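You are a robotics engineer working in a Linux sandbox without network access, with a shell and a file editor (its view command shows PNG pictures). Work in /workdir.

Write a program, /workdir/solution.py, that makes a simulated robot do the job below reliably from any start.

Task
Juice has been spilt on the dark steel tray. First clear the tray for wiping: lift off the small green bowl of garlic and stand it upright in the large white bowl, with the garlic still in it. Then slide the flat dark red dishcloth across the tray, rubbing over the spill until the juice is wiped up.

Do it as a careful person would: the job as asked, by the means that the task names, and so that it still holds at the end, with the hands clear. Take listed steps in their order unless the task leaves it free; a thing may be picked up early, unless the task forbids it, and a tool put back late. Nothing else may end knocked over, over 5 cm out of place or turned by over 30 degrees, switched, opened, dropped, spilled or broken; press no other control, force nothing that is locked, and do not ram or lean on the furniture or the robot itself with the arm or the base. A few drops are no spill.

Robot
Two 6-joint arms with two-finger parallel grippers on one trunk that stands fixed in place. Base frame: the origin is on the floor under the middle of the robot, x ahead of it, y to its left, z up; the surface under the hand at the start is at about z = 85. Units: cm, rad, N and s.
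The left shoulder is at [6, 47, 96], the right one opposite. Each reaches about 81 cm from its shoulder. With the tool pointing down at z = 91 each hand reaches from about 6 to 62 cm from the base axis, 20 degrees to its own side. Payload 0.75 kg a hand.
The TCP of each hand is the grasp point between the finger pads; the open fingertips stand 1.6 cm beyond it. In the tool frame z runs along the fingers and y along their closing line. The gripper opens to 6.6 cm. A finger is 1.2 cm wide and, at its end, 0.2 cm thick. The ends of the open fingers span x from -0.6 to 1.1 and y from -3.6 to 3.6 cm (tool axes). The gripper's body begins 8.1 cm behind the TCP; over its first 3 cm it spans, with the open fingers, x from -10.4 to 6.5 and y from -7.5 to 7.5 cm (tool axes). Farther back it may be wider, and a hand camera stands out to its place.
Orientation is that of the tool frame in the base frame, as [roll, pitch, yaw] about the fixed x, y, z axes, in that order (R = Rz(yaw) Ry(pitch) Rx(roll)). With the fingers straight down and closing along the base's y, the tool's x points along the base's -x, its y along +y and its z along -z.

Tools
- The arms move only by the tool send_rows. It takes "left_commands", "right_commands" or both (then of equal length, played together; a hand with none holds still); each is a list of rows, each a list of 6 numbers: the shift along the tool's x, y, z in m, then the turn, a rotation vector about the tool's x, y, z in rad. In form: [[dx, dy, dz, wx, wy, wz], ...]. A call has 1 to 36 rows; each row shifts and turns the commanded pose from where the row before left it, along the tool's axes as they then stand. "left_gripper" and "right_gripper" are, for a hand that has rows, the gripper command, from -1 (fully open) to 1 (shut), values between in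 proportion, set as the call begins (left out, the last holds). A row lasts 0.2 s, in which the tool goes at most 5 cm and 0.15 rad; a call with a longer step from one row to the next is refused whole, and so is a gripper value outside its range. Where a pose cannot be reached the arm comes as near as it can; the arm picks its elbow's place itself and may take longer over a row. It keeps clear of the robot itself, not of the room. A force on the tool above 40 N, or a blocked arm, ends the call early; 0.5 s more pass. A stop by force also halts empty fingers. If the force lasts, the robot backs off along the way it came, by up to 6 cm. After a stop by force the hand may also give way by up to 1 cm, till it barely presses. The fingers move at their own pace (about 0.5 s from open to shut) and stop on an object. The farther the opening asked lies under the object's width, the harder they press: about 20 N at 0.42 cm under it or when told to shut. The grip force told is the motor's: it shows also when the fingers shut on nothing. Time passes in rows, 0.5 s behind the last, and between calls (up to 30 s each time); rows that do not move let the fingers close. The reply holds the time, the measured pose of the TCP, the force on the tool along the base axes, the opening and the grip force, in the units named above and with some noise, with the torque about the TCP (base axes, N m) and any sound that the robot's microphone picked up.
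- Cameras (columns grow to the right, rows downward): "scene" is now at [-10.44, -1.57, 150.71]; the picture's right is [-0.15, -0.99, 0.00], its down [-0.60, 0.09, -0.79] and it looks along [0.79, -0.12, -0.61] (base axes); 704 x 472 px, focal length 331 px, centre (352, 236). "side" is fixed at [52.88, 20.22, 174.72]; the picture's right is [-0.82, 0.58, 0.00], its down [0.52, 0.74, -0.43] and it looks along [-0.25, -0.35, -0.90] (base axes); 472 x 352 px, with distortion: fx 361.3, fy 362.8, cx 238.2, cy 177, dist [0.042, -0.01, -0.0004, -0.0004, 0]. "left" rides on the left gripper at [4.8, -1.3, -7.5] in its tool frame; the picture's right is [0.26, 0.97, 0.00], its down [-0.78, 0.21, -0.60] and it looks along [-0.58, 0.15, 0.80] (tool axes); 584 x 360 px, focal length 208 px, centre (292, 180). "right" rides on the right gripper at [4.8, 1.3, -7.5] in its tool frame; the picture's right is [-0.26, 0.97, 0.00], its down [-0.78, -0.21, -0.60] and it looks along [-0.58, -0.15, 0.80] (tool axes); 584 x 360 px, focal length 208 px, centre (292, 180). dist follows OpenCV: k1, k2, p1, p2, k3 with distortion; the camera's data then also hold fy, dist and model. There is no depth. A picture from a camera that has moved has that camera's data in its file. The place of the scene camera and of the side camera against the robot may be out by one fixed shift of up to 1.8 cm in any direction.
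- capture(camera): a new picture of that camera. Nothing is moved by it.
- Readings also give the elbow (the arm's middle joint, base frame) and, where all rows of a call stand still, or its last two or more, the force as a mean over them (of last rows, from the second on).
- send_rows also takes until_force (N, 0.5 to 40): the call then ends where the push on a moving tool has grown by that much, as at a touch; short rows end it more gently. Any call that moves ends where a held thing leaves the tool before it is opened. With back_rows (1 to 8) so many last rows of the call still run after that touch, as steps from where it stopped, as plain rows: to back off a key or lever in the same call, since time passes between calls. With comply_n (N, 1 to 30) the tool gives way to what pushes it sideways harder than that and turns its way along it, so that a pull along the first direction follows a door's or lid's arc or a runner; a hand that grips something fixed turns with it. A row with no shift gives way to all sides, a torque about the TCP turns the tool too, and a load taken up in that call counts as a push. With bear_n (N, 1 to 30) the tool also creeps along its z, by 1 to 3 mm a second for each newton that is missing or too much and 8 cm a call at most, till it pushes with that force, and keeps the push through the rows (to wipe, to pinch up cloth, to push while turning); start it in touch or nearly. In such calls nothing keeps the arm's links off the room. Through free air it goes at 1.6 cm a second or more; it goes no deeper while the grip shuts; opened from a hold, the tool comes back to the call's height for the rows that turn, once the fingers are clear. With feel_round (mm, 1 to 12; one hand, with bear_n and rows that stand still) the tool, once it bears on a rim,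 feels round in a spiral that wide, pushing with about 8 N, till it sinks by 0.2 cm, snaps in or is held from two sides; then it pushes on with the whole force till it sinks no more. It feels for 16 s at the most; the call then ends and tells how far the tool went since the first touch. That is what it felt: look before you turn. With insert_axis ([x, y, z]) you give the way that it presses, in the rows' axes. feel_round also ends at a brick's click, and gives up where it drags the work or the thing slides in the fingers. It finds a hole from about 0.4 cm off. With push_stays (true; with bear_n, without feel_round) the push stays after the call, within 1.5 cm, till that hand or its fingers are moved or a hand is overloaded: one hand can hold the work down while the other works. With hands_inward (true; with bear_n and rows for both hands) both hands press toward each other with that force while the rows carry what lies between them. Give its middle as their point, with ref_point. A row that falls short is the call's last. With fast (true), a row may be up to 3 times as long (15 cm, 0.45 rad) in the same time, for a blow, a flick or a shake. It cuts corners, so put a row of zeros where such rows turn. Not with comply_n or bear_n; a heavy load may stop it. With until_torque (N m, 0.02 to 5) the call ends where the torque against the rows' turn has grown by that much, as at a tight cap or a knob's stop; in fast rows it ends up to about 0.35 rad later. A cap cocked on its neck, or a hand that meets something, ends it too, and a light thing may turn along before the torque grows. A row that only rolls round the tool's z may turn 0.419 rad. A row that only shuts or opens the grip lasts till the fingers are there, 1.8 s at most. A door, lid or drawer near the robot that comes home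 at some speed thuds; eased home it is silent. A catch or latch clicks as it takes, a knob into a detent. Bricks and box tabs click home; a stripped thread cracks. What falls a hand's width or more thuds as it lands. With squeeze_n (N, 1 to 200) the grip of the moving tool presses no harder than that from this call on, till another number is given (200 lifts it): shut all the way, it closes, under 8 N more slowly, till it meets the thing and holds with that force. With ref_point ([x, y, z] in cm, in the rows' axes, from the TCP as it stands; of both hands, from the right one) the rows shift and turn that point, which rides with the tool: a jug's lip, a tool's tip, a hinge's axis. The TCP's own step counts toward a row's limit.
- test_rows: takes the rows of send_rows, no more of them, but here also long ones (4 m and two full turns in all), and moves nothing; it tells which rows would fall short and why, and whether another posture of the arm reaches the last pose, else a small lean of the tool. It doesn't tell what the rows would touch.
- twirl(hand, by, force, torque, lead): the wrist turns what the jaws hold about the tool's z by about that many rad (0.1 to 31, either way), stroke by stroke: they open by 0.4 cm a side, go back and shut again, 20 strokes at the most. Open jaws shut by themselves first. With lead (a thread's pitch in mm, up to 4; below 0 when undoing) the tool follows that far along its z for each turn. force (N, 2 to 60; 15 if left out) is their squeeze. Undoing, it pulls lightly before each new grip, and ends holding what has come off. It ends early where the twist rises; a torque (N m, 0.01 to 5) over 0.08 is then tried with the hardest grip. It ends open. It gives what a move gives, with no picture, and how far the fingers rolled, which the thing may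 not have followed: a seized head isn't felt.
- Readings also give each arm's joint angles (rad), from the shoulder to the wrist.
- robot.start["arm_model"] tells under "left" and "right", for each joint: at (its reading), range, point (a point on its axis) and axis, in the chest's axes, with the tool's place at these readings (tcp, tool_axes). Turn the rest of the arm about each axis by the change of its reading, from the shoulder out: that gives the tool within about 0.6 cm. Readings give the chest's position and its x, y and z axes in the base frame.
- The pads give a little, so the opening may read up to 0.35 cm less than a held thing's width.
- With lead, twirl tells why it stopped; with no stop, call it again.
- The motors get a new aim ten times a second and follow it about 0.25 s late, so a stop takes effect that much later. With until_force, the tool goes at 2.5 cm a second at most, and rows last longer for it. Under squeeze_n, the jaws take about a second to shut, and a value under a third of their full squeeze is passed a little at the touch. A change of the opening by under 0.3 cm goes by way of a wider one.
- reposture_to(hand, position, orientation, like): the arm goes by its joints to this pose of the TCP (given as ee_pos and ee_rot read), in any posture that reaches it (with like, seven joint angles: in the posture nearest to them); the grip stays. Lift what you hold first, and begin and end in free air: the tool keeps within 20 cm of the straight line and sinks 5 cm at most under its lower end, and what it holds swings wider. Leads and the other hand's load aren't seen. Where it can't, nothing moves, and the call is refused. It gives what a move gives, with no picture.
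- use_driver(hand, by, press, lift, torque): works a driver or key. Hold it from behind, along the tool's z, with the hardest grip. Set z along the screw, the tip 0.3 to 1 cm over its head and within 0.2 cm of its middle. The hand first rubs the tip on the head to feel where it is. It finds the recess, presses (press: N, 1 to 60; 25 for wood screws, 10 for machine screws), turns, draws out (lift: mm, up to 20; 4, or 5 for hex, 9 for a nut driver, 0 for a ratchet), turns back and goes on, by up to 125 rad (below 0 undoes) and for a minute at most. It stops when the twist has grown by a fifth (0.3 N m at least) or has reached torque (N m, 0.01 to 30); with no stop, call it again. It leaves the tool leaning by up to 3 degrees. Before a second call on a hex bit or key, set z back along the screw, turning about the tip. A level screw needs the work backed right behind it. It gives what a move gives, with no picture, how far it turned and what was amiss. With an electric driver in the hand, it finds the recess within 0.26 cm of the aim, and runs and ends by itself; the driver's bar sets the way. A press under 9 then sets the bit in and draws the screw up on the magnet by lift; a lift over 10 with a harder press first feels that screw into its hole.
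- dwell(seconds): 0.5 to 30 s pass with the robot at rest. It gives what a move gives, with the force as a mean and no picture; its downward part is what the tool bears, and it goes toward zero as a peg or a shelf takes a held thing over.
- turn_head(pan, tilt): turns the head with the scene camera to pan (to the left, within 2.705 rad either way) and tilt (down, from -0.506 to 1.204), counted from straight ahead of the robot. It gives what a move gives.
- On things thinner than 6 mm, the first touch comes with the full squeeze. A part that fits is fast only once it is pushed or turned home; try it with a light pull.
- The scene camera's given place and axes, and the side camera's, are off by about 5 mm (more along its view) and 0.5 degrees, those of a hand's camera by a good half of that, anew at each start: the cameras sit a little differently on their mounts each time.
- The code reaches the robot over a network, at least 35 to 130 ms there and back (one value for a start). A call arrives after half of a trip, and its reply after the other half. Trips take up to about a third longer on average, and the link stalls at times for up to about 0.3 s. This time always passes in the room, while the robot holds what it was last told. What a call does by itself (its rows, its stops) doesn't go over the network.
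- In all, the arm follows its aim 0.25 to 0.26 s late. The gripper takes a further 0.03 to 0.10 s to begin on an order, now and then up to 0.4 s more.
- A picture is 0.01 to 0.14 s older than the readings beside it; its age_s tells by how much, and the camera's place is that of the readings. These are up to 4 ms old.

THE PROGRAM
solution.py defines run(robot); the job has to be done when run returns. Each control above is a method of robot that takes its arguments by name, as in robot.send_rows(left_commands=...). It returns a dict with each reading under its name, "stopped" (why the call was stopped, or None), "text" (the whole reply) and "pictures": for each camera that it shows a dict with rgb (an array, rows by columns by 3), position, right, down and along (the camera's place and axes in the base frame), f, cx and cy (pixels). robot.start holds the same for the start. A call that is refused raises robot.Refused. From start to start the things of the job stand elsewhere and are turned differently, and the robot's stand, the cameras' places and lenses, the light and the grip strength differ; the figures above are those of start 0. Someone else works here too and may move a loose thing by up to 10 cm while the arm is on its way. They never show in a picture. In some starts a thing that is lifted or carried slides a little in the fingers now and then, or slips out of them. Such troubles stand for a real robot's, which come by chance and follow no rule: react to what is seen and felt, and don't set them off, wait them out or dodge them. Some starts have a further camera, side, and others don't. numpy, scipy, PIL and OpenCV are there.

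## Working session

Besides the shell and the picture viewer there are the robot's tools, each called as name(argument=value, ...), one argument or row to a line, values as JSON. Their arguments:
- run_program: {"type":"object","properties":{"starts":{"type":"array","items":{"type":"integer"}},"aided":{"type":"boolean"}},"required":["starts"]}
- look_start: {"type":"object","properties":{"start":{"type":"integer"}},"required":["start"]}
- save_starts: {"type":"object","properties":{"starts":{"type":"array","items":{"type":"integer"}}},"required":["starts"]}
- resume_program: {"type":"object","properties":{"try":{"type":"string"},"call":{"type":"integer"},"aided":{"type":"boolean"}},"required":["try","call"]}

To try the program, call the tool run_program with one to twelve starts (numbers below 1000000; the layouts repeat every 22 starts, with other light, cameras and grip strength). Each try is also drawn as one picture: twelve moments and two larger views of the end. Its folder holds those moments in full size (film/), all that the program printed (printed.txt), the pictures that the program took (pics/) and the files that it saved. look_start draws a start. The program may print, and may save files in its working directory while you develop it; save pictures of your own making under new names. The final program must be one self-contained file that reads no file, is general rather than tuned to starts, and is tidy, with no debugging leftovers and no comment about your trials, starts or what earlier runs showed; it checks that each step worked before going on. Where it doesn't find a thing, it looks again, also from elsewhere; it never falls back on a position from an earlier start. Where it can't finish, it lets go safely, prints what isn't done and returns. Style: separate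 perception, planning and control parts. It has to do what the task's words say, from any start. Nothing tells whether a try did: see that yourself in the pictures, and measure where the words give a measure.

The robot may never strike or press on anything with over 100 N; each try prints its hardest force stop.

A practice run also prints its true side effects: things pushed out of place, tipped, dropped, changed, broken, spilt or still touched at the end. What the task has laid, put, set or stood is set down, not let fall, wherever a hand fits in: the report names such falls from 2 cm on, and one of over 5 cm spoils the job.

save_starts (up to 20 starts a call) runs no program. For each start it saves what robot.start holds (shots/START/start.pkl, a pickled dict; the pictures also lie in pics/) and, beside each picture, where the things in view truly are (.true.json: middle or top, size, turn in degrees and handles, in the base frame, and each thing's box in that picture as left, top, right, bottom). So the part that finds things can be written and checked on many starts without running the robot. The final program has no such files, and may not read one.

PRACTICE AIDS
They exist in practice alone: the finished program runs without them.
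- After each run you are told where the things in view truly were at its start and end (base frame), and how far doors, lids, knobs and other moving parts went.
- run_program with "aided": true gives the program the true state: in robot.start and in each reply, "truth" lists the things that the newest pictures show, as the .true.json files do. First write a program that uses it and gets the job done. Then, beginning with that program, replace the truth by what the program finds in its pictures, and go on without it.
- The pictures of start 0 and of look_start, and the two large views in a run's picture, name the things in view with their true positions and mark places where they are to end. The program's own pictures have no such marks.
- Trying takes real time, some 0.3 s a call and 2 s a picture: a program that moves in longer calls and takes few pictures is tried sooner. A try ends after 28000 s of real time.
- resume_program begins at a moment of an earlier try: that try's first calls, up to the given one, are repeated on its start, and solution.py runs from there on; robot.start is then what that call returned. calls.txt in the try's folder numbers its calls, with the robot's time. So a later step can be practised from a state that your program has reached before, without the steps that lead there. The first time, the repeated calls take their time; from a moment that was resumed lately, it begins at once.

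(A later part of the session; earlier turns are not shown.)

```bash
cd /workdir; cat dev/b_planning.py
```

```text
# --------------------------------------------------------------------------
# Planning
# --------------------------------------------------------------------------

WALL_SLOPE = np.radians(19.0)       # the green bowl's wall, from the vertical
BITE = 1.1                          # how far past the rim the TCP goes
FINGERTIP = 1.6                     # how far the fingertips stand beyond the TCP
LEAST_ELBOW_BEND = 0.7              # a straighter arm reads its own friction as a large force
EASY_LEAN = np.radians(42.0)        # a pinch that leans farther tilts the bowl a good deal
MOST_LEAN = np.radians(54.0)
CLEAR_Z = COUNTER_Z + 21.0
PARK_Z = COUNTER_Z + 28.0


@dataclass
class Pose:
    position: np.ndarray
    axes: np.ndarray

    @property
    def lean(self):
        return angle_between(self.axes[:, 2], -UP)

    def shifted(self, shift):
        return Pose(self.position + shift, self.axes)

    def backed(self, distance):
        return self.shifted(-distance * self.axes[:, 2])

    def to_tool(self, rim):
        return Rim((rim.centre - self.position) @ self.axes, rim.normal @ self.axes, rim.support)

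    def to_base(self, rim):
        return Rim(self.position + self.axes @ rim.centre, self.axes @ rim.normal, rim.support)


class Reach:
    """What one arm's links allow. The tool leans away from the shoulder to reach farther."""

    def __init__(self, start, side):
        model = start["arm_model"][side]
        shoulder, elbow, wrist = (np.array(model["point"][joint]) for joint in (1, 3, 5))
        self.shoulder = shoulder + start["chest position"]
        self.hand = np.linalg.norm(np.array(model["tcp"]) - wrist)
        stretched = np.linalg.norm(elbow - shoulder) + np.linalg.norm(wrist - elbow)
        self.span = stretched * np.cos(LEAST_ELBOW_BEND / 2)

    def outward(self, point):
        return unit(at_height(point[:2] - self.shoulder[:2], 0.0))

    def distance(self, point):
        return gap_2d(point, self.shoulder)

    def farthest(self, z, lean):
        rise = z + self.hand * np.cos(lean) - self.shoulder[2]
        return np.sqrt(self.span ** 2 - rise ** 2) + self.hand * np.sin(lean)

    def lean_for(self, point, least):
        """The smallest lean from the given one on that reaches the point; MOST_LEAN if none does."""
        for lean in np.arange(least, MOST_LEAN, 0.01):
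            if self.farthest(point[2], lean) >= self.distance(point):
                return lean
        return MOST_LEAN


def leaning_axes(outward, lean, closing):
    """Tool axes that lean outward, with the fingers closing 'along' that way or 'across' it."""
    z = np.sin(lean) * outward - np.cos(lean) * UP
    y = np.cos(lean) * outward + np.sin(lean) * UP if closing == "along" else np.cross(UP, outward)
    return np.column_stack([np.cross(y, z), y, z])


def way_to_park(reach, pose):
    """Up clear of the counter, then in near the shoulder, out of the head camera's view of the work."""
    inward = -np.sign(reach.shoulder[1])
    park = Pose(at_height(reach.shoulder + (15.0, 7.0 * inward, 0.0), PARK_Z), np.diag([-1.0, 1.0, -1.0]))
    rise = CLEAR_Z - pose.position[2]
    if rise <= 0.0:
        return [park]
    drawn_in = np.clip(reach.distance(pose.position) - reach.farthest(CLEAR_Z, 0.1), 0.0, 0.7 * rise)
    return [pose.shifted(rise * UP - drawn_in * reach.outward(pose.position)), park]


def pinch_pose(reach, rim):
    """One finger inside the bowl and one outside, on the side nearest the shoulder."""
    outward = reach.outward(rim.centre)
    toward_centre = unit(outward - (outward @ rim.normal) * rim.normal)
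    down_the_wall = np.sin(WALL_SLOPE) * toward_centre - np.cos(WALL_SLOPE) * rim.normal
    position = rim.centre - (GREEN_RADIUS + 0.15) * toward_centre + BITE * down_the_wall
    wall_lean = np.arctan2(down_the_wall @ outward, -down_the_wall[2])
    return Pose(position, leaning_axes(outward, reach.lean_for(position, max(wall_lean, 0.0)), "along"))


def opening_for_wall(pose, play):
    """The opening that leaves the standing bowl's wall so much play between the fingers."""
    return 0.4 + play + 3.0 * max(0.0, pose.lean - WALL_SLOPE)


def pinched_rim():
    """Where the rim lies in the tool frame once the fingers have drawn the wall into line."""
    sine, cosine = np.sin(WALL_SLOPE), np.cos(WALL_SLOPE)
    centre = (GREEN_RADIUS + 0.15) * np.array([0.0, cosine, sine]) - (0.0, 0.0, BITE)
    return Rim(centre, np.array([0.0, sine, -cosine]))


def is_well_held(held):
    """Whether the fingertips still reach well down the wall, and the bowl has not swung round."""
    rim_at_fingers = held.centre @ held.normal / held.normal[2]
    log("overlap", float(FINGERTIP - rim_at_fingers))
    return FINGERTIP - rim_at_fingers > 1.4 and angle_between(held.normal, pinched_rim().normal) < 0.4


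def holding_pose(reach, held, place, foot_z):
    """The pose that holds the bowl over a place with its foot at foot_z, as level as it can be."""
    outward = reach.outward(place)
    level_lean = np.clip(np.arctan2(held.normal[1], -held.normal[2]) - 0.04, 0.0, WALL_SLOPE + 0.05)
    sideways = Rotation.from_rotvec(np.clip(np.arcsin(held.normal[0]), -0.25, 0.25) * outward).as_matrix()
    for lean in np.arange(level_lean, MOST_LEAN, 0.01):
        axes = sideways @ leaning_axes(outward, lean, "along")
        pose = Pose(at_height(place, foot_z) - axes @ held.foot, axes)
        if reach.distance(pose.position) <= reach.farthest(pose.position[2], lean):
            break
    return pose


def level_carry_place(reach, place, foot_z):
    """The place, drawn toward the shoulder as far as is needed to hold the bowl level there."""
    limit = reach.farthest(foot_z + GREEN_HEIGHT, WALL_SLOPE) + GREEN_RADIUS - 1.0
    return at_height(place, foot_z) - max(0.0, reach.distance(place) - limit) * reach.outward(place)


def place_beside(reach, white, bowl, foot_z):
    """Where the bowl, coming from its place, must have risen above the white bowl's rim."""
    gap = min(gap_2d(bowl, white.centre), WHITE_RADIUS + GREEN_RADIUS + 3.0)
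    return level_carry_place(reach, white.centre + gap * unit(at_height(bowl - white.centre, 0.0)), foot_z)


def place_inside(reach, white):
    """A little beyond the white bowl's middle, which leaves the outer finger room at its rim."""
    return white.centre + 0.9 * reach.outward(white.centre)


def is_inside(green, white):
    return gap_2d(green.centre, white.centre) < WHITE_RADIUS - GREEN_RADIUS


def relay_place(reaches, tray, cloth, juice):
    """The free place on the tray that the farther of the two arms reaches best."""
    places = Rectangle(tray.centre, tray.half - GREEN_RADIUS - 1.0, tray.yaw).grid()
    free = [place for place in places if not cloth.contains(place, -GREEN_RADIUS)
            and np.all(np.linalg.norm(juice - place, axis=1) > GREEN_RADIUS + 1.0)]
    return min(free, key=lambda place: max(reach.distance(place) for reach in reaches), default=None)


def cloth_room(tray, cloth):
    """Where the cloth's middle may go without the cloth riding up the tray's edge."""
    turn = np.abs(turn_2d(cloth.yaw - tray.yaw))
    return Rectangle(tray.centre, tray.half - turn @ np.full(2, CLOTH_SIDE / 2) - 2.0, tray.yaw)


def rubbing_strokes(room, wet, margin=2.5, lane_width=1.8):
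    """Places for the cloth's middle: lanes to and fro over what is wet, lengthwise, then crosswise."""
    spots = room.to_local(wet)
    low = np.clip(spots.min(axis=0) - margin, -room.half, room.half)
    high = np.clip(spots.max(axis=0) + margin, -room.half, room.half)
    strokes = []
    for across in (0, 1):
        along = 1 - across
        count = int(np.ceil((high[across] - low[across]) / lane_width)) + 1
        ends = [low[along], high[along]]
        lanes = np.linspace(low[across], high[across], count)
        for lane in lanes[::-1] if across else lanes:
            strokes += [(end, lane) if across else (lane, end) for end in ends]
            ends.reverse()
    return room.to_base(np.array(strokes))


def cloth_rest(room, home, wet):
    """The place nearest the cloth's own where it leaves all that was wet in plain view."""
    places = room.grid()
    gaps = np.abs(room.to_local(places)[:, None] - room.to_local(wet)).max(axis=2).min(axis=1)
    covered = np.maximum(0.0, CLOTH_SIDE / 2 + 3.0 - gaps)
    return places[np.argmin(np.linalg.norm(places - home, axis=1) + 10.0 * covered)]


def pressing_pose(reach, middle, lean):
    """Both fingertips level on the cloth, to either side of its middle."""
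    axes = leaning_axes(reach.outward(middle), lean, "across")
    return Pose(at_height(middle, CLOTH_TOP_Z) - FINGERTIP * axes[:, 2], axes)


def rows_through(poses, pace, turn_pace=0.11):
    """Rows for send_rows that lead in straight lines from the first pose through the others."""
    rows = []
    for first, second in zip(poses, poses[1:]):
        shift = second.position - first.position
        turn = Rotation.from_matrix(first.axes.T @ second.axes).as_rotvec()
        count = int(np.ceil(max(np.linalg.norm(shift) / pace, np.linalg.norm(turn) / turn_pace, 1.0)))
        for index in range(count):
            axes = first.axes @ Rotation.from_rotvec(turn * index / count).as_matrix()
            rows.append([float(value) for value in (*(shift @ axes / count / 100), *(turn / count))])
    return rows
```

```bash
cd /workdir; cat dev/c_control.py; cat dev/spy.py
```

```text
# --------------------------------------------------------------------------
# Control
# --------------------------------------------------------------------------

FULL_OPENING = 6.6
ROWS_PER_CALL = 36
STILL = [0.0] * 6
RISING_LAG = 2.5                    # how far a loaded arm stays below its aim when it rises
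SQUEEZES_N = (3.0, 5.5, 7.5, 11.0, 16.0, 60.0)
TOUCH_N = 6.0
PRESS_N = 4.0
BOWL_ATTEMPTS = 10
WIPE_ATTEMPTS = 8
LEAST_ROUNDS = 2                    # the second round takes up drops too small for the head camera


class Setback(Exception):
    """A step did not work out."""


class Arm:
    """One arm. It remembers its commanded pose (aim), which the soft joints only come near."""

    def __init__(self, robot, side):
        self.robot, self.side = robot, side
        self.reach = Reach(robot.start, side)
        self.reading = robot.start
        self.aim = self.pose
        self.twist = None           # how the hand is truly turned against its reading, in tool axes

    @property
    def pose(self):
        angles = self.reading[self.side + "_ee_rot"]
        return Pose(np.array(self.reading[self.side + "_ee_pos"], float),
                    Rotation.from_euler("xyz", angles).as_matrix())

    @property
    def holds(self):
        return self.reading[self.side + "_width"] > 0.12 and self.reading[self.side + "_grip_force"] > 5.0

    def send(self, rows, opening=None, **options):
        """Play the rows; returns why they ended early, or None."""
        if opening is not None:
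            options[self.side + "_gripper"] = 1.0 - 2.0 * opening / FULL_OPENING
        for first in range(0, len(rows), ROWS_PER_CALL):
            options[self.side + "_commands"] = rows[first:first + ROWS_PER_CALL]
            try:
                self.reading = self.robot.send_rows(**options)
            except self.robot.Refused as refusal:
                self.aim = self.pose
                raise Setback(f"a move was refused: {refusal}") from refusal
            if self.reading["stopped"] or "out of reach" in self.reading["text"]:
                self.aim = self.pose
                return self.reading["stopped"] or "out of reach"
        return None

    def move(self, *poses, pace=2.5, **options):
        rows = rows_through([self.aim, *poses], pace)
        self.aim = poses[-1]
        stopped = self.send(rows, **options)
        if stopped:
            raise Setback(f"the {self.side} arm's move ended early ({stopped})")

    def steer_to(self, pose, **options):
        """Go on to the pose, allowing for how far the arm now lags its aim."""
        self.move(pose.shifted(self.aim.position - self.pose.position), **options)

    def feel_down(self, depth):
        """Sink slowly by so much, or until something is touched."""
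        start, self.aim = self.aim, self.aim.shifted(-depth * UP)
        self.send(rows_through([start, self.aim], 0.3), until_force=TOUCH_N)

    def set_fingers(self, opening):
        self.send([STILL] * 2, opening=opening)

    def shut_gently(self):
        """Raise the squeeze by steps, so that what is gripped turns into line without a jerk."""
        for force in SQUEEZES_N:
            self.send([STILL], opening=0.0, squeeze_n=force)

    def look(self):
        view = View(self.robot.capture(camera=self.side)["pictures"][self.side])
        if self.twist is not None:
            view.turn_about(self.pose.position, self.pose.axes @ self.twist @ self.pose.axes.T)
        return view

    def learn_vertical(self, seen_up):
        """Correct the hand camera by the way in which it saw an upright thing lean."""
        self.twist = Rotation.from_rotvec(np.cross(seen_up, UP) @ self.pose.axes).as_matrix()

    def park(self):
        """Draw the fingers out of whatever they are at, then take the hand out of the way."""
        depth = COUNTER_Z + 14.0 - self.pose.position[2]
        if depth > 0.0:
            self.move(self.aim.shifted((depth + 1.0) * unit(UP - self.aim.axes[:, 2])), pace=1.2)
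        way = way_to_park(self.reach, self.aim)
        if np.linalg.norm(self.pose.position - way[-1].position) > 4.0:
            self.move(*way, pace=3.5)


class Head:
    """The head camera, with the shift that makes it agree with the hand camera."""

    GAZES = ((-0.1, 0.85), (-0.4, 0.8), (0.25, 0.8), (-0.1, 0.6))      # pan, tilt

    def __init__(self, robot):
        self.robot = robot
        self.shift = np.zeros(3)
        self.gaze = None

    def look(self, gaze=GAZES[0]):
        if gaze != self.gaze:
            self.robot.turn_head(pan=gaze[0], tilt=gaze[1])
            self.gaze = gaze
        return View(self.robot.capture(camera="scene")["pictures"]["scene"], self.shift)

    def search(self, name, finder, view):
        """Find a thing in the given view, or else in new ones with the head turned elsewhere."""
        found = finder(view)
        for gaze in self.GAZES:
            if found is None:
                found = finder(self.look(gaze))
        if found is None:
            raise Setback(f"{name} is not to be seen")
        return found

    def agree(self, seen, true):
        """Shift the camera so that what it saw at one place lies at the other; returns the shift."""
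        shift = at_height(true[:2] - seen[:2], 0.0)
        self.shift = self.shift + shift
        return shift

    def survey_tray(self):
        view = self.look()
        DEBUG_SIDE(self.robot)
        tray = self.search("the tray", find_tray, view)
        return tray, self.search("the dishcloth", find_cloth, view), find_juice(view, tray)


class Carrier:
    """Handles the green bowl with one arm, by a pinch on its rim."""

    def __init__(self, arm, head):
        self.arm, self.head, self.reach = arm, head, arm.reach
        self.held = pinched_rim()   # the rim in the tool frame, as last seen

    @property
    def carried(self):
        return self.arm.pose.to_base(self.held)

    def holding(self, place, foot_z):
        return holding_pose(self.reach, self.held, place, foot_z)

    def sight(self, rim, leeway):
        """The standing bowl's rim as the hand camera sees it, and whether garlic lies in it."""
        view = self.arm.look()
        seen = fit_green_rim(view, rim, 1.5, 0.1)
        log("look", seen, "lean", np.degrees(self.arm.aim.lean))
        if seen is None or gap_2d(seen.centre, rim.centre) > leeway:
            raise Setback("the green bowl is no longer where it was")
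        if self.arm.twist is None and seen.tilt < 0.2:
            self.arm.learn_vertical(seen.normal)
            return self.sight(rim, leeway)
        if seen.tilt < 0.12:
            seen.normal = UP
        return seen, view

    def hover(self, rim):
        """Hold the hand over the bowl and look at it from there."""
        pinch = pinch_pose(self.reach, rim)
        self.arm.move(pinch.backed(19.0), pinch.backed(11.0), opening=opening_for_wall(pinch, 2.6), pace=3.0)
        return self.sight(rim, 5.0)

    def pinch(self, rim):
        """Close in on the rim by sight and shut the fingers on it."""
        for back in (4.0, 0.0):
            pinch = pinch_pose(self.reach, rim)
            self.arm.steer_to(pinch.backed(back), opening=opening_for_wall(pinch, 2.6), pace=1.2)
            rim, _ = self.sight(rim, 1.5)
        miss = (pinch_pose(self.reach, rim).position - self.arm.pose.position) @ self.arm.pose.axes
        log("pinch error", miss)
        if np.abs(miss).max() > 0.6:
            self.arm.steer_to(pinch_pose(self.reach, rim), pace=0.6)
        self.arm.set_fingers(opening_for_wall(pinch, 1.2))
        self.arm.shut_gently()
        self.held = pinched_rim()
        if not self.arm.holds:
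            raise Setback("the fingers shut beside the rim")

    def check_hold(self, firm=False):
        """See how the bowl now sits in the fingers."""
        seen = fit_green_rim(self.arm.look(), self.carried, 1.5, 0.25)
        if seen is None or not self.arm.holds:
            raise Setback("the green bowl has left the fingers")
        self.held = self.arm.pose.to_tool(seen)
        log("held", self.held, "base", seen, "tilt", np.degrees(seen.tilt))
        if firm and not is_well_held(self.held):
            raise Setback("the green bowl has slid in the fingers")

    def lift(self):
        """Lift the bowl just clear of the tray's edge and draw it in until it can be held level."""
        self.arm.move(self.arm.aim.shifted(4.5 * UP - 1.5 * self.reach.outward(self.carried.centre)), pace=1.0)
        self.check_hold(firm=True)
        foot_z = max(TRAY_RIM_Z + 1.5, self.carried.foot[2])
        self.arm.steer_to(self.holding(level_carry_place(self.reach, self.carried.foot, foot_z), foot_z), pace=1.2)
        self.check_hold(firm=True)

    def sight_white_bowl(self, white):
        """Where the white bowl stands now, measured from the held one in the same picture."""
        view = self.head.look()
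        seen = (find_white_bowl(view, area_around(white.centre, 4.0), 0.2)
                or self.head.search("the white bowl", find_white_bowl, view))
        green = fit_green_rim(view, self.carried, 0.01, 0.03)
        log("sight", seen, green)
        if green is not None and gap_2d(green.centre, self.carried.centre) < 3.0:
            seen.centre = seen.centre + self.head.agree(green.centre, self.carried.centre)
        return seen

    def carry_over(self, white):
        """Bring the bowl over the white one; returns the place to lower it to."""
        foot_z = WHITE_RIM_Z + 1.5 + RISING_LAG
        white = self.sight_white_bowl(white)
        way = [self.holding(place_beside(self.reach, white, self.carried.foot, foot_z), foot_z)]
        for _ in range(4):
            self.arm.move(*way, self.holding(place_inside(self.reach, white), foot_z - 0.5))
            self.check_hold()
            white = self.sight_white_bowl(white)
            place, way = place_inside(self.reach, white), []
            if gap_2d(self.carried.foot, place) < 2.8:
                return place
        raise Setback("the green bowl does not come over the white one")

    def stand_in(self, white):
        """Carry the bowl into the white one; if that fails on the way, back to where it was lifted."""
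        lifted = self.arm.aim
        try:
            place = self.carry_over(white)
        except Setback:
            if self.arm.holds:
                height = max(self.arm.aim.position[2], lifted.position[2])
                self.arm.move(Pose(at_height(lifted.position, height), lifted.axes), lifted)
            raise
        self.arm.move(self.holding(place, WHITE_FLOOR_Z + 4.5), pace=1.8)
        self.check_hold()
        self.stand_at(place, WHITE_FLOOR_Z)

    def stand_on_tray(self, place):
        self.arm.steer_to(self.holding(place, self.carried.foot[2]), pace=1.5)
        self.check_hold()
        self.arm.move(self.holding(place, TRAY_FLOOR_Z + 1.8), pace=0.6)
        self.stand_at(place, TRAY_FLOOR_Z)

    def stand_at(self, place, floor_z):
        self.arm.steer_to(self.holding(place, floor_z + 1.8), pace=0.6)
        self.arm.look()
        self.let_go(floor_z)

    def let_go(self, floor_z=TRAY_FLOOR_Z):
        """Lower the bowl until it stands, if it is still held, and only then open the fingers."""
        for _ in range(3):
            height = self.carried.foot[2] - floor_z
            if self.arm.holds and height > 1.0:
                self.arm.feel_down(height + 1.4)
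        self.arm.look()
        self.arm.set_fingers(opening_for_wall(self.arm.aim, 1.1))
        self.arm.look()


class Wiper:
    """Slides the cloth about the tray under the open fingertips of one hand."""

    def __init__(self, arm):
        self.arm = arm

    def press(self, cloth, lean):
        """Come down by sight on the cloth's middle."""
        middle = cloth.centre
        for back, leeway in ((11.0, 4.0), (5.0, 2.0)):
            press = pressing_pose(self.arm.reach, middle, lean)
            self.arm.move(press.backed(back + 3.0), press.backed(back), opening=5.0, pace=3.5)
            seen = find_cloth(self.arm.look(), area_around(middle, 22.0))
            log("cloth", seen)
            if seen is None or gap_2d(seen.centre, middle) > leeway:
                raise Setback("the dishcloth is no longer where it was")
            middle = seen.centre
        self.arm.steer_to(pressing_pose(self.arm.reach, middle, lean).backed(1.5), pace=1.0)
        self.arm.send([STILL] * 10, bear_n=PRESS_N)

    def check_cloth(self):
        pose = self.arm.pose
        if not shows_cloth_at(self.arm.look(), pose.position + 2.0 * pose.axes[:, 0]):
            raise Setback("the dishcloth is not under the fingertips")

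    def slide(self, cloth, places):
        """Lead the cloth's middle through the places, and see that it comes along."""
        farthest = max([cloth.centre, *places], key=self.arm.reach.distance)
        self.press(cloth, self.arm.reach.lean_for(at_height(farthest, CLOTH_TOP_Z + 8.0), np.radians(15.0)))
        log("pressing", self.arm.pose.position, np.degrees(self.arm.aim.lean))
        self.check_cloth()
        poses = [self.arm.aim.shifted(at_height(place - cloth.centre, 0.0)) for place in places]
        for leg in (poses[:1], poses[1:]):
            self.arm.move(*leg, pace=1.5, bear_n=PRESS_N)
            self.check_cloth()

    def lift_off(self):
        """Take the fingertips off the cloth; pressing has left the aim deeper than it was sent."""
        if self.arm.pose.position[2] < CLOTH_TOP_Z + 4.0:
            self.arm.move(self.arm.aim.backed(9.0), pace=1.5)
            self.arm.aim = Pose(self.arm.pose.position + 0.8 * UP, self.arm.aim.axes)


class Job:
    def __init__(self, robot):
        self.robot = robot
        self.head = Head(robot)
        self.left, self.right = (Carrier(Arm(robot, side), self.head) for side in ("left", "right"))
        self.wiper = Wiper(self.left.arm)
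        self.wiping = False

    def clear_hands(self):
        """Set down and let go whatever is held, and park both hands."""
        if self.wiping:
            self.wiper.lift_off()
        for carrier in (self.left, self.right):
            if carrier.arm.reading[carrier.arm.side + "_width"] < 1.0:
                carrier.let_go()
            carrier.arm.park()

    def repeat(self, step, attempts):
        """Take a step, each time from parked hands, until it finds its work done."""
        trouble = "the attempts ran out"
        for _ in range(attempts):
            try:
                self.clear_hands()
                if step():
                    return
            except Setback as setback:
                trouble = setback
                print(f"Starting the step again: {setback}.")
        raise Setback(trouble)

    def bowl_step(self):
        """Find the green bowl standing in the white one, or else bring it on its way there."""
        view = self.head.look()
        DEBUG_SIDE(self.robot)
        green = self.head.search("the green bowl", find_green_bowl, view)
        white = self.head.search("the white bowl", find_white_bowl, view)
        log("scene", green, white)
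        right_lean, left_lean = (pinch_pose(carrier.reach, green).lean for carrier in (self.right, self.left))
        relay = right_lean > EASY_LEAN and left_lean < right_lean - 0.15
        place = self.plan_relay(green) if relay else None
        carrier = self.right if place is None else self.left
        seen, close_view = carrier.hover(green)
        shift = self.head.agree(green.centre, seen.centre)
        white.centre = white.centre + shift
        log("shift", self.head.shift, "relay", place)
        self.has_garlic = shows_garlic(close_view, seen)
        if is_inside(seen, white) and seen.tilt < 0.2:
            return True
        if pinch_pose(carrier.reach, seen).lean >= MOST_LEAN - 0.001:
            raise Setback("the green bowl is out of reach")
        carrier.pinch(seen)
        carrier.lift()
        if place is None:
            carrier.stand_in(white)
        else:
            carrier.stand_on_tray(place + shift[:2])
        return False

    def plan_relay(self, green):
        """A place where the left arm can leave the bowl nearer to the right one, or None."""
        place = relay_place((self.left.reach, self.right.reach), *self.head.survey_tray())
        nearer = place is not None and self.right.reach.distance(place) < self.right.reach.distance(green.centre) - 2.5
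        return place if nearer else None

    def wipe_step(self):
        """Find the tray wiped clean, or else rub over what is wet once more."""
        tray, cloth, juice = self.head.survey_tray()
        log("juice", len(juice) * JUICE_CELL ** 2, tray, cloth)
        if self.rounds >= LEAST_ROUNDS and len(juice) == 0:
            return True
        if self.rounds == 0:
            self.home = cloth.centre
            self.wet = juice if len(juice) else cloth.centre[None]
        self.wet = np.concatenate([self.wet, juice])
        room = cloth_room(tray, cloth)
        strokes = rubbing_strokes(room, self.wet if self.rounds < LEAST_ROUNDS else juice)
        self.wiper.slide(cloth, [*strokes, cloth_rest(room, self.home, self.wet)])
        self.rounds += 1
        return False


def run(robot):
    job = Job(robot)
    job.repeat(job.bowl_step, BOWL_ATTEMPTS)
    job.wiping, job.rounds = True, 0
    job.repeat(job.wipe_step, WIPE_ATTEMPTS)
    print("Done", job.has_garlic)
"""development only: logs every call, with the truth where given"""
import numpy as np,sys
np.set_printoptions(precision=2,suppress=True,linewidth=200)
def log(*a): print(' *',*[(f'Rim{x.centre} n{x.normal} s{x.support:.2f}' if type(x).__name__=='Rim' else f'Rect{x.centre} {x.half*2} {np.degrees(x.yaw):.0f}' if type(x).__name__=='Rectangle' else (f'{x:.2f}' if isinstance(x,float) else x)) for x in a])
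def DEBUG_SIDE(robot):
    if 'side' in robot.start['pictures']: robot.capture(camera='side')
class Spy:
    def __init__(s,robot): s._r=robot;s.start=robot.start;s.Refused=robot.Refused;s.n=0;s.last={}
    def __getattr__(s,name):
        f=getattr(s._r,name)
        def call(**kw):
            r=f(**kw);s.n+=1
            if name=='send_rows':
                for h in('left','right'):
                    if h+'_commands' in kw:
                        print(s.n,h[0],len(kw[h+'_commands']),'t',r['clock'],r[h+'_ee_pos'],'F',r[h+'_force'],'w',r[h+'_width'],r[h+'_grip_force'],'q4',r[h+'_joint angles'][3],(r['stopped'] or '')[:110],*[l for l in r['text'].split('\n') if 'sound' in l or 'heard' in l or 'thud' in l])
            elif name=='capture':
                out=[]
                for t in r.get('truth',[]):
                    k={'green bowl':'G','large white bowl':'W','dark red dishcloth':'C','dark steel tray':'T'}.get(t['name'])
                    if k:
                        v=(t['centre'],t.get('tilt'),t.get('yaw'))
                        if s.last.get(k)!=v: out.append(f'{k}{v[0]} tilt {v[1]} yaw {v[2]}');s.last[k]=v
                print(s.n,'capture',kw['camera'],*out)
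            return r
        return call
```

```bash
cd /workdir; cut -c1-220 runs/014_start15/log.txt | head -120
```

```text
1 l 9 t 2.4 [21.05, 39.86, 113.01] F [7.1, -3.3, 7.5] w 6.6 0.0 q4 1.874 
2 r 9 t 4.8 [21.37, -39.82, 112.84] F [8.3, 4.6, 8.4] w 6.6 0.0 q4 1.873 
4 capture scene G[56.5, 5.1, 88.0] tilt 0 yaw -90.0 C[41.7, 1.8, 86.0] tilt None yaw None W[39.6, -22.4, 89.3] tilt 0 yaw -14.0
5 capture side
 * scene Rim[56.03  4.21 90.7 ] n[-0.  0.  1.] s0.57 Rim[ 38.3 -23.9  93.6] n[0. 0. 1.] s0.47
6 r 17 t 10.6 [48.06, -4.15, 99.19] F [-14.7, -16.1, -4.5] w 3.7 0.1 q4 1.155 
7 capture right T[50.5, 13.1, 85.8] tilt 0 yaw -90.0
 * look Rim[56.03  5.8  91.31] n[-0.03  0.    1.  ] s0.70 lean 31.61
8 capture right
 * look Rim[55.74  5.82 91.06] n[-0.  0.  1.] s0.68 lean 31.61
 * shift [-0.28  1.61  0.  ] relay None
 * garlic 0.89
9 r 7 t 12.9 [50.73, 0.45, 93.09] F [-16.7, -18.1, -1.9] w 3.79 0.1 q4 1.011 
10 capture right
 * look Rim[55.58  5.95 91.01] n[-0.01  0.    1.  ] s0.62 lean 35.04
11 r 4 t 14.6 [51.99, 2.34, 90.06] F [-20.1, -22.6, -2.2] w 3.79 0.1 q4 0.883 
12 capture right
 * look Rim[55.53  5.98 91.02] n[-0.01  0.    1.  ] s0.54 lean 35.04
 * pinch error [-0.1  -0.18 -0.02]
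13 r 2 t 16.0 [52.04, 2.38, 90.11] F [-16.1, -18.8, 0.1] w 2.4 0.0 q4 0.878 
14 r 1 t 17.8 [52.05, 2.44, 90.0] F [-8.3, -8.2, 1.2] w 0.78 4.4 q4 0.871 
15 r 1 t 18.6 [52.05, 2.44, 89.99] F [-7.5, -8.4, 1.1] w 0.76 3.8 q4 0.871 
16 r 1 t 20.0 [51.97, 2.52, 89.89] F [-11.4, -11.7, 0.5] w 0.49 7.2 q4 0.871 
17 r 1 t 21.4 [52.0, 2.5, 89.86] F [-13.2, -14.6, 0.5] w 0.49 9.6 q4 0.871 
18 r 1 t 22.2 [51.99, 2.52, 89.81] F [-6.0, -6.8, -0.4] w 0.46 15.1 q4 0.873 
19 r 1 t 23.5 [51.98, 2.44, 89.74] F [-14.2, -15.6, -0.1] w 0.43 31.8 q4 0.873 
20 r 5 t 25.2 [50.96, 1.41, 91.45] F [21.2, 23.4, -4.3] w 0.43 32.1 q4 0.915 
21 capture right G[55.3, 5.0, 90.5] tilt 15 yaw -83.0
 * held Rim[0.57 5.26 0.98] n[ 0.04  0.3  -0.95] s0.39 base Rim[53.94  5.43 93.44] n[-0.2  -0.16  0.97] s0.39 tilt 14.84
 * overlap 2.32
22 r 6 t 27.2 [47.13, -3.12, 93.38] F [-4.2, -3.5, -10.5] w 0.43 32.0 q4 0.796 
23 capture right G[50.7, 0.5, 90.9] tilt 4 yaw -82.0
 * held Rim[0.53 5.32 1.04] n[ 0.05  0.29 -0.96] s0.41 base Rim[50.42  1.21 93.66] n[0.04 0.04 1.  ] s0.41 tilt 3.28
 * overlap 2.22
24 capture scene
 * sight Rim[ 38.02 -22.19  93.6 ] n[0. 0. 1.] s0.45 Rim[50.06  1.39 93.67] n[0.06 0.02 1.  ] s0.37
25 r 12 t 29.9 [40.8, -14.81, 101.75] F [-11.8, -11.1, -6.3] w 0.0 25.1 q4 1.426 stopped in row 9 (right hand): the held thing left the tool; the commanded pose is now the measured one
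Starting the step again: the right arm's move ended early (stopped in row 9 (right hand): the held thing left the tool; the commanded pose is now the measured one).
26 capture right G[44.3, -8.0, 88.6] tilt 26 yaw -55.0
27 r 2 t 31.3 [40.88, -14.62, 101.71] F [-12.7, -12.4, -6.8] w 1.5 0.2 q4 1.412 
28 capture right
29 r 12 t 34.5 [21.71, -39.61, 113.0] F [7.9, 4.8, 7.0] w 1.5 0.0 q4 1.857 
30 capture scene
31 capture side
32 capture scene
34 capture scene
 * scene Rim[45.7  -8.96 90.7 ] n[-0. -0.  1.] s0.24 Rim[ 38.5 -22.6  93.6] n[0. 0. 1.] s0.49
35 r 13 t 40.1 [39.53, -14.81, 100.64] F [1.8, 0.8, 6.0] w 3.0 0.0 q4 1.602 
36 capture right
 * look Rim[43.99 -8.14 91.34] n[-0.03 -0.29  0.96] s0.49 lean 19.00
 * shift [-1.63  2.24  0.  ] relay None
 * garlic 0.73
37 r 7 t 42.5 [39.32, -12.57, 93.29] F [4.0, 3.5, 13.8] w 3.83 4.1 q4 1.93 
38 capture right W[39.3, -22.3, 89.5] tilt 2 yaw -17.0
 * look Rim[43.34 -8.18 91.57] n[ 0.01 -0.41  0.91] s0.39 lean 32.54
39 r 4 t 44.4 [40.34, -11.33, 90.57] F [5.4, -4.0, 24.8] w 3.85 0.0 q4 1.981 
40 capture right G[45.0, -8.5, 88.9] tilt 47 yaw -63.0 W[36.4, -19.6, 91.3] tilt 28 yaw -45.0
 * look Rim[ 40.79 -11.56  93.04] n[-0.04 -0.48  0.88] s0.28 lean 36.80
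Starting the step again: the green bowl is no longer where it was.
41 r 8 t 46.8 [36.9, -13.68, 95.16] F [1.7, -0.1, -10.7] w 3.92 0.1 q4 2.004 
42 r 12 t 49.8 [21.48, -39.49, 112.78] F [9.1, 5.6, 7.7] w 3.92 0.0 q4 1.869 
44 capture scene G[46.2, -7.8, 88.7] tilt 29 yaw -73.0 W[34.9, -20.3, 89.3] tilt 0 yaw -49.0
45 capture side
 * scene Rim[46.16 -8.53 90.7 ] n[-0. -0.  1.] s0.28 Rim[ 32.  -19.5  93.6] n[0. 0. 1.] s0.49
46 r 13 t 54.9 [40.09, -14.26, 100.67] F [1.9, 1.2, 7.2] w 3.01 0.0 q4 1.566 
47 capture right
 * look Rim[45.91 -8.36 91.29] n[-0.   -0.44  0.9 ] s0.57 lean 19.00
 * shift [-1.89  2.41  0.  ] relay None
 * garlic 0.66
48 r 8 t 57.3 [40.34, -12.72, 92.03] F [2.4, 1.1, 6.9] w 4.0 0.1 q4 1.988 
49 capture right
 * look Rim[45.29 -7.69 91.34] n[-0.01 -0.48  0.88] s0.33 lean 38.32
50 r 4 t 59.5 [41.79, -10.25, 91.48] F [1.5, 0.2, 1.3] w 6.17 0.0 q4 1.958 stopped in row 4 (right hand): the force on the tool passed its limit at 40 N (the readings are from after the
Starting the step again: the right arm's move ended early (stopped in row 4 (right hand): the force on the tool passed its limit at 40 N (the readings are from after the stop); the commanded pose is now the measured one)
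51 r 8 t 61.7 [39.51, -12.51, 98.33] F [7.4, 9.7, -5.1] w 4.63 0.0 q4 1.97 
52 r 12 t 64.8 [21.23, -39.93, 112.82] F [6.8, 3.1, 0.5] w 4.63 0.0 q4 1.874 
53 capture scene G[47.9, -7.7, 88.7] tilt 30 yaw -93.0 W[36.3, -18.1, 89.3] tilt 0 yaw -49.0
54 capture side
 * scene Rim[47.97 -8.47 90.7 ] n[-0. -0.  1.] s0.26 Rim[ 33.3 -17.2  93.6] n[0. 0. 1.] s0.51
55 r 14 t 68.8 [41.59, -14.72, 100.92] F [2.4, 0.9, 5.4] w 3.04 0.0 q4 1.529 
56 capture right
 * look Rim[48.27 -7.46 90.43] n[-0.08 -0.29  0.95] s0.42 lean 19.00
 * shift [-1.59  3.41  0.  ] relay None
 * garlic 0.64
57 r 9 t 71.5 [42.88, -11.5, 91.68] F [3.5, 2.8, 8.2] w 3.85 0.7 q4 1.838 
58 capture right
 * look Rim[47.79 -6.93 91.18] n[-0.05 -0.42  0.9 ] s0.31 lean 34.45
59 r 4 t 73.6 [44.3, -9.41, 91.29] F [-12.9, -16.1, 31.7] w 4.63 17.1 q4 1.847 
60 capture right G[50.9, -7.7, 88.8] tilt 32 yaw -124.0 W[38.0, -16.1, 89.3] tilt 0 yaw -50.0
 * look Rim[50.46 -7.3  91.25] n[-0.01 -0.5   0.87] s0.33 lean 39.45
Starting the step again: the green bowl is no longer where it was.
61 r 8 t 76.0 [41.73, -11.69, 94.55] F [9.7, 10.4, -5.6] w 4.09 0.1 q4 1.88 
62 r 14 t 79.5 [21.17, -39.82, 112.97] F [9.1, 6.4, 7.8] w 4.09 0.1 q4 1.873 
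63 capture scene W[36.2, -17.5, 89.3] tilt 0 yaw -49.0
64 capture side
 * scene Rim[51.34 -7.5  90.7 ] n[-0. -0.  1.] s0.26 Rim[ 33.4 -15.5  93.6] n[0. 0. 1.] s0.51
65 r 15 t 83.7 [44.72, -13.25, 100.99] F [3.2, 1.6, 6.4] w 2.98 0.1 q4 1.367 
66 capture right
 * look Rim[50.55 -8.44 91.32] n[ 0.   -0.49  0.87] s0.78 lean 19.00
 * shift [-2.38  2.48  0.  ] relay None
 * garlic 0.81
67 r 8 t 86.1 [44.51, -12.07, 91.56] F [5.4, 5.1, 11.0] w 4.3 6.6 q4 1.878 
68 capture right W[36.9, -17.3, 89.6] tilt 4 yaw -48.0
 * look Rim[49.66 -7.83 91.53] n[ 0.02 -0.51  0.86] s0.28 lean 40.19
69 r 3 t 87.5 [45.67, -10.34, 91.54] F [-17.4, -17.7, 23.0] w 4.37 8.1 q4 1.826 
70 capture right G[51.6, -7.7, 88.8] tilt 32 yaw -129.0 W[38.6, -16.3, 89.5] tilt 2 yaw -44.0
 * look Rim[50.36 -7.81 91.44] n[ 0.02 -0.52  0.85] s0.36 lean 40.39
 * pinch error [-0.06 -1.31  2.25]
71 r 5 t 89.0 [46.11, -9.79, 91.61] F [0.9, 1.3, -0.7] w 4.54 4.2 q4 1.82 stopped in row 4 (right hand): the force on the tool passed its limit at 40 N (the readings are from after the
Starting the step again: the right arm's move ended early (stopped in row 4 (right hand): the force on the tool passed its limit at 40 N (the readings are from after the stop); the commanded pose is now the measured one)
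72 r 7 t 91.1 [43.77, -11.97, 98.47] F [10.6, 9.2, -3.8] w 4.39 0.1 q4 1.838 
73 r 13 t 94.3 [21.09, -39.81, 113.26] F [8.7, 4.9, 8.3] w 4.39 0.1 q4 1.864 
74 capture scene G[52.7, -7.7, 88.7] tilt 30 yaw -132.0 W[38.7, -16.0, 89.3] tilt 0 yaw -44.0
75 capture side
 * scene Rim[52.68 -8.36 90.7 ] n[-0. -0.  1.] s0.24 Rim[ 35.3 -15.   93.6] n[0. 0. 1.] s0.51
76 r 15 t 98.5 [45.65, -14.26, 101.0] F [2.0, 2.3, 5.7] w 3.0 0.1 q4 1.358 
77 capture right
 * look Rim[52.67 -8.23 91.1 ] n[ 0.01 -0.43  0.9 ] s0.51 lean 19.00
 * shift [-2.4  2.6  0. ] relay None
 * garlic 0.64
```

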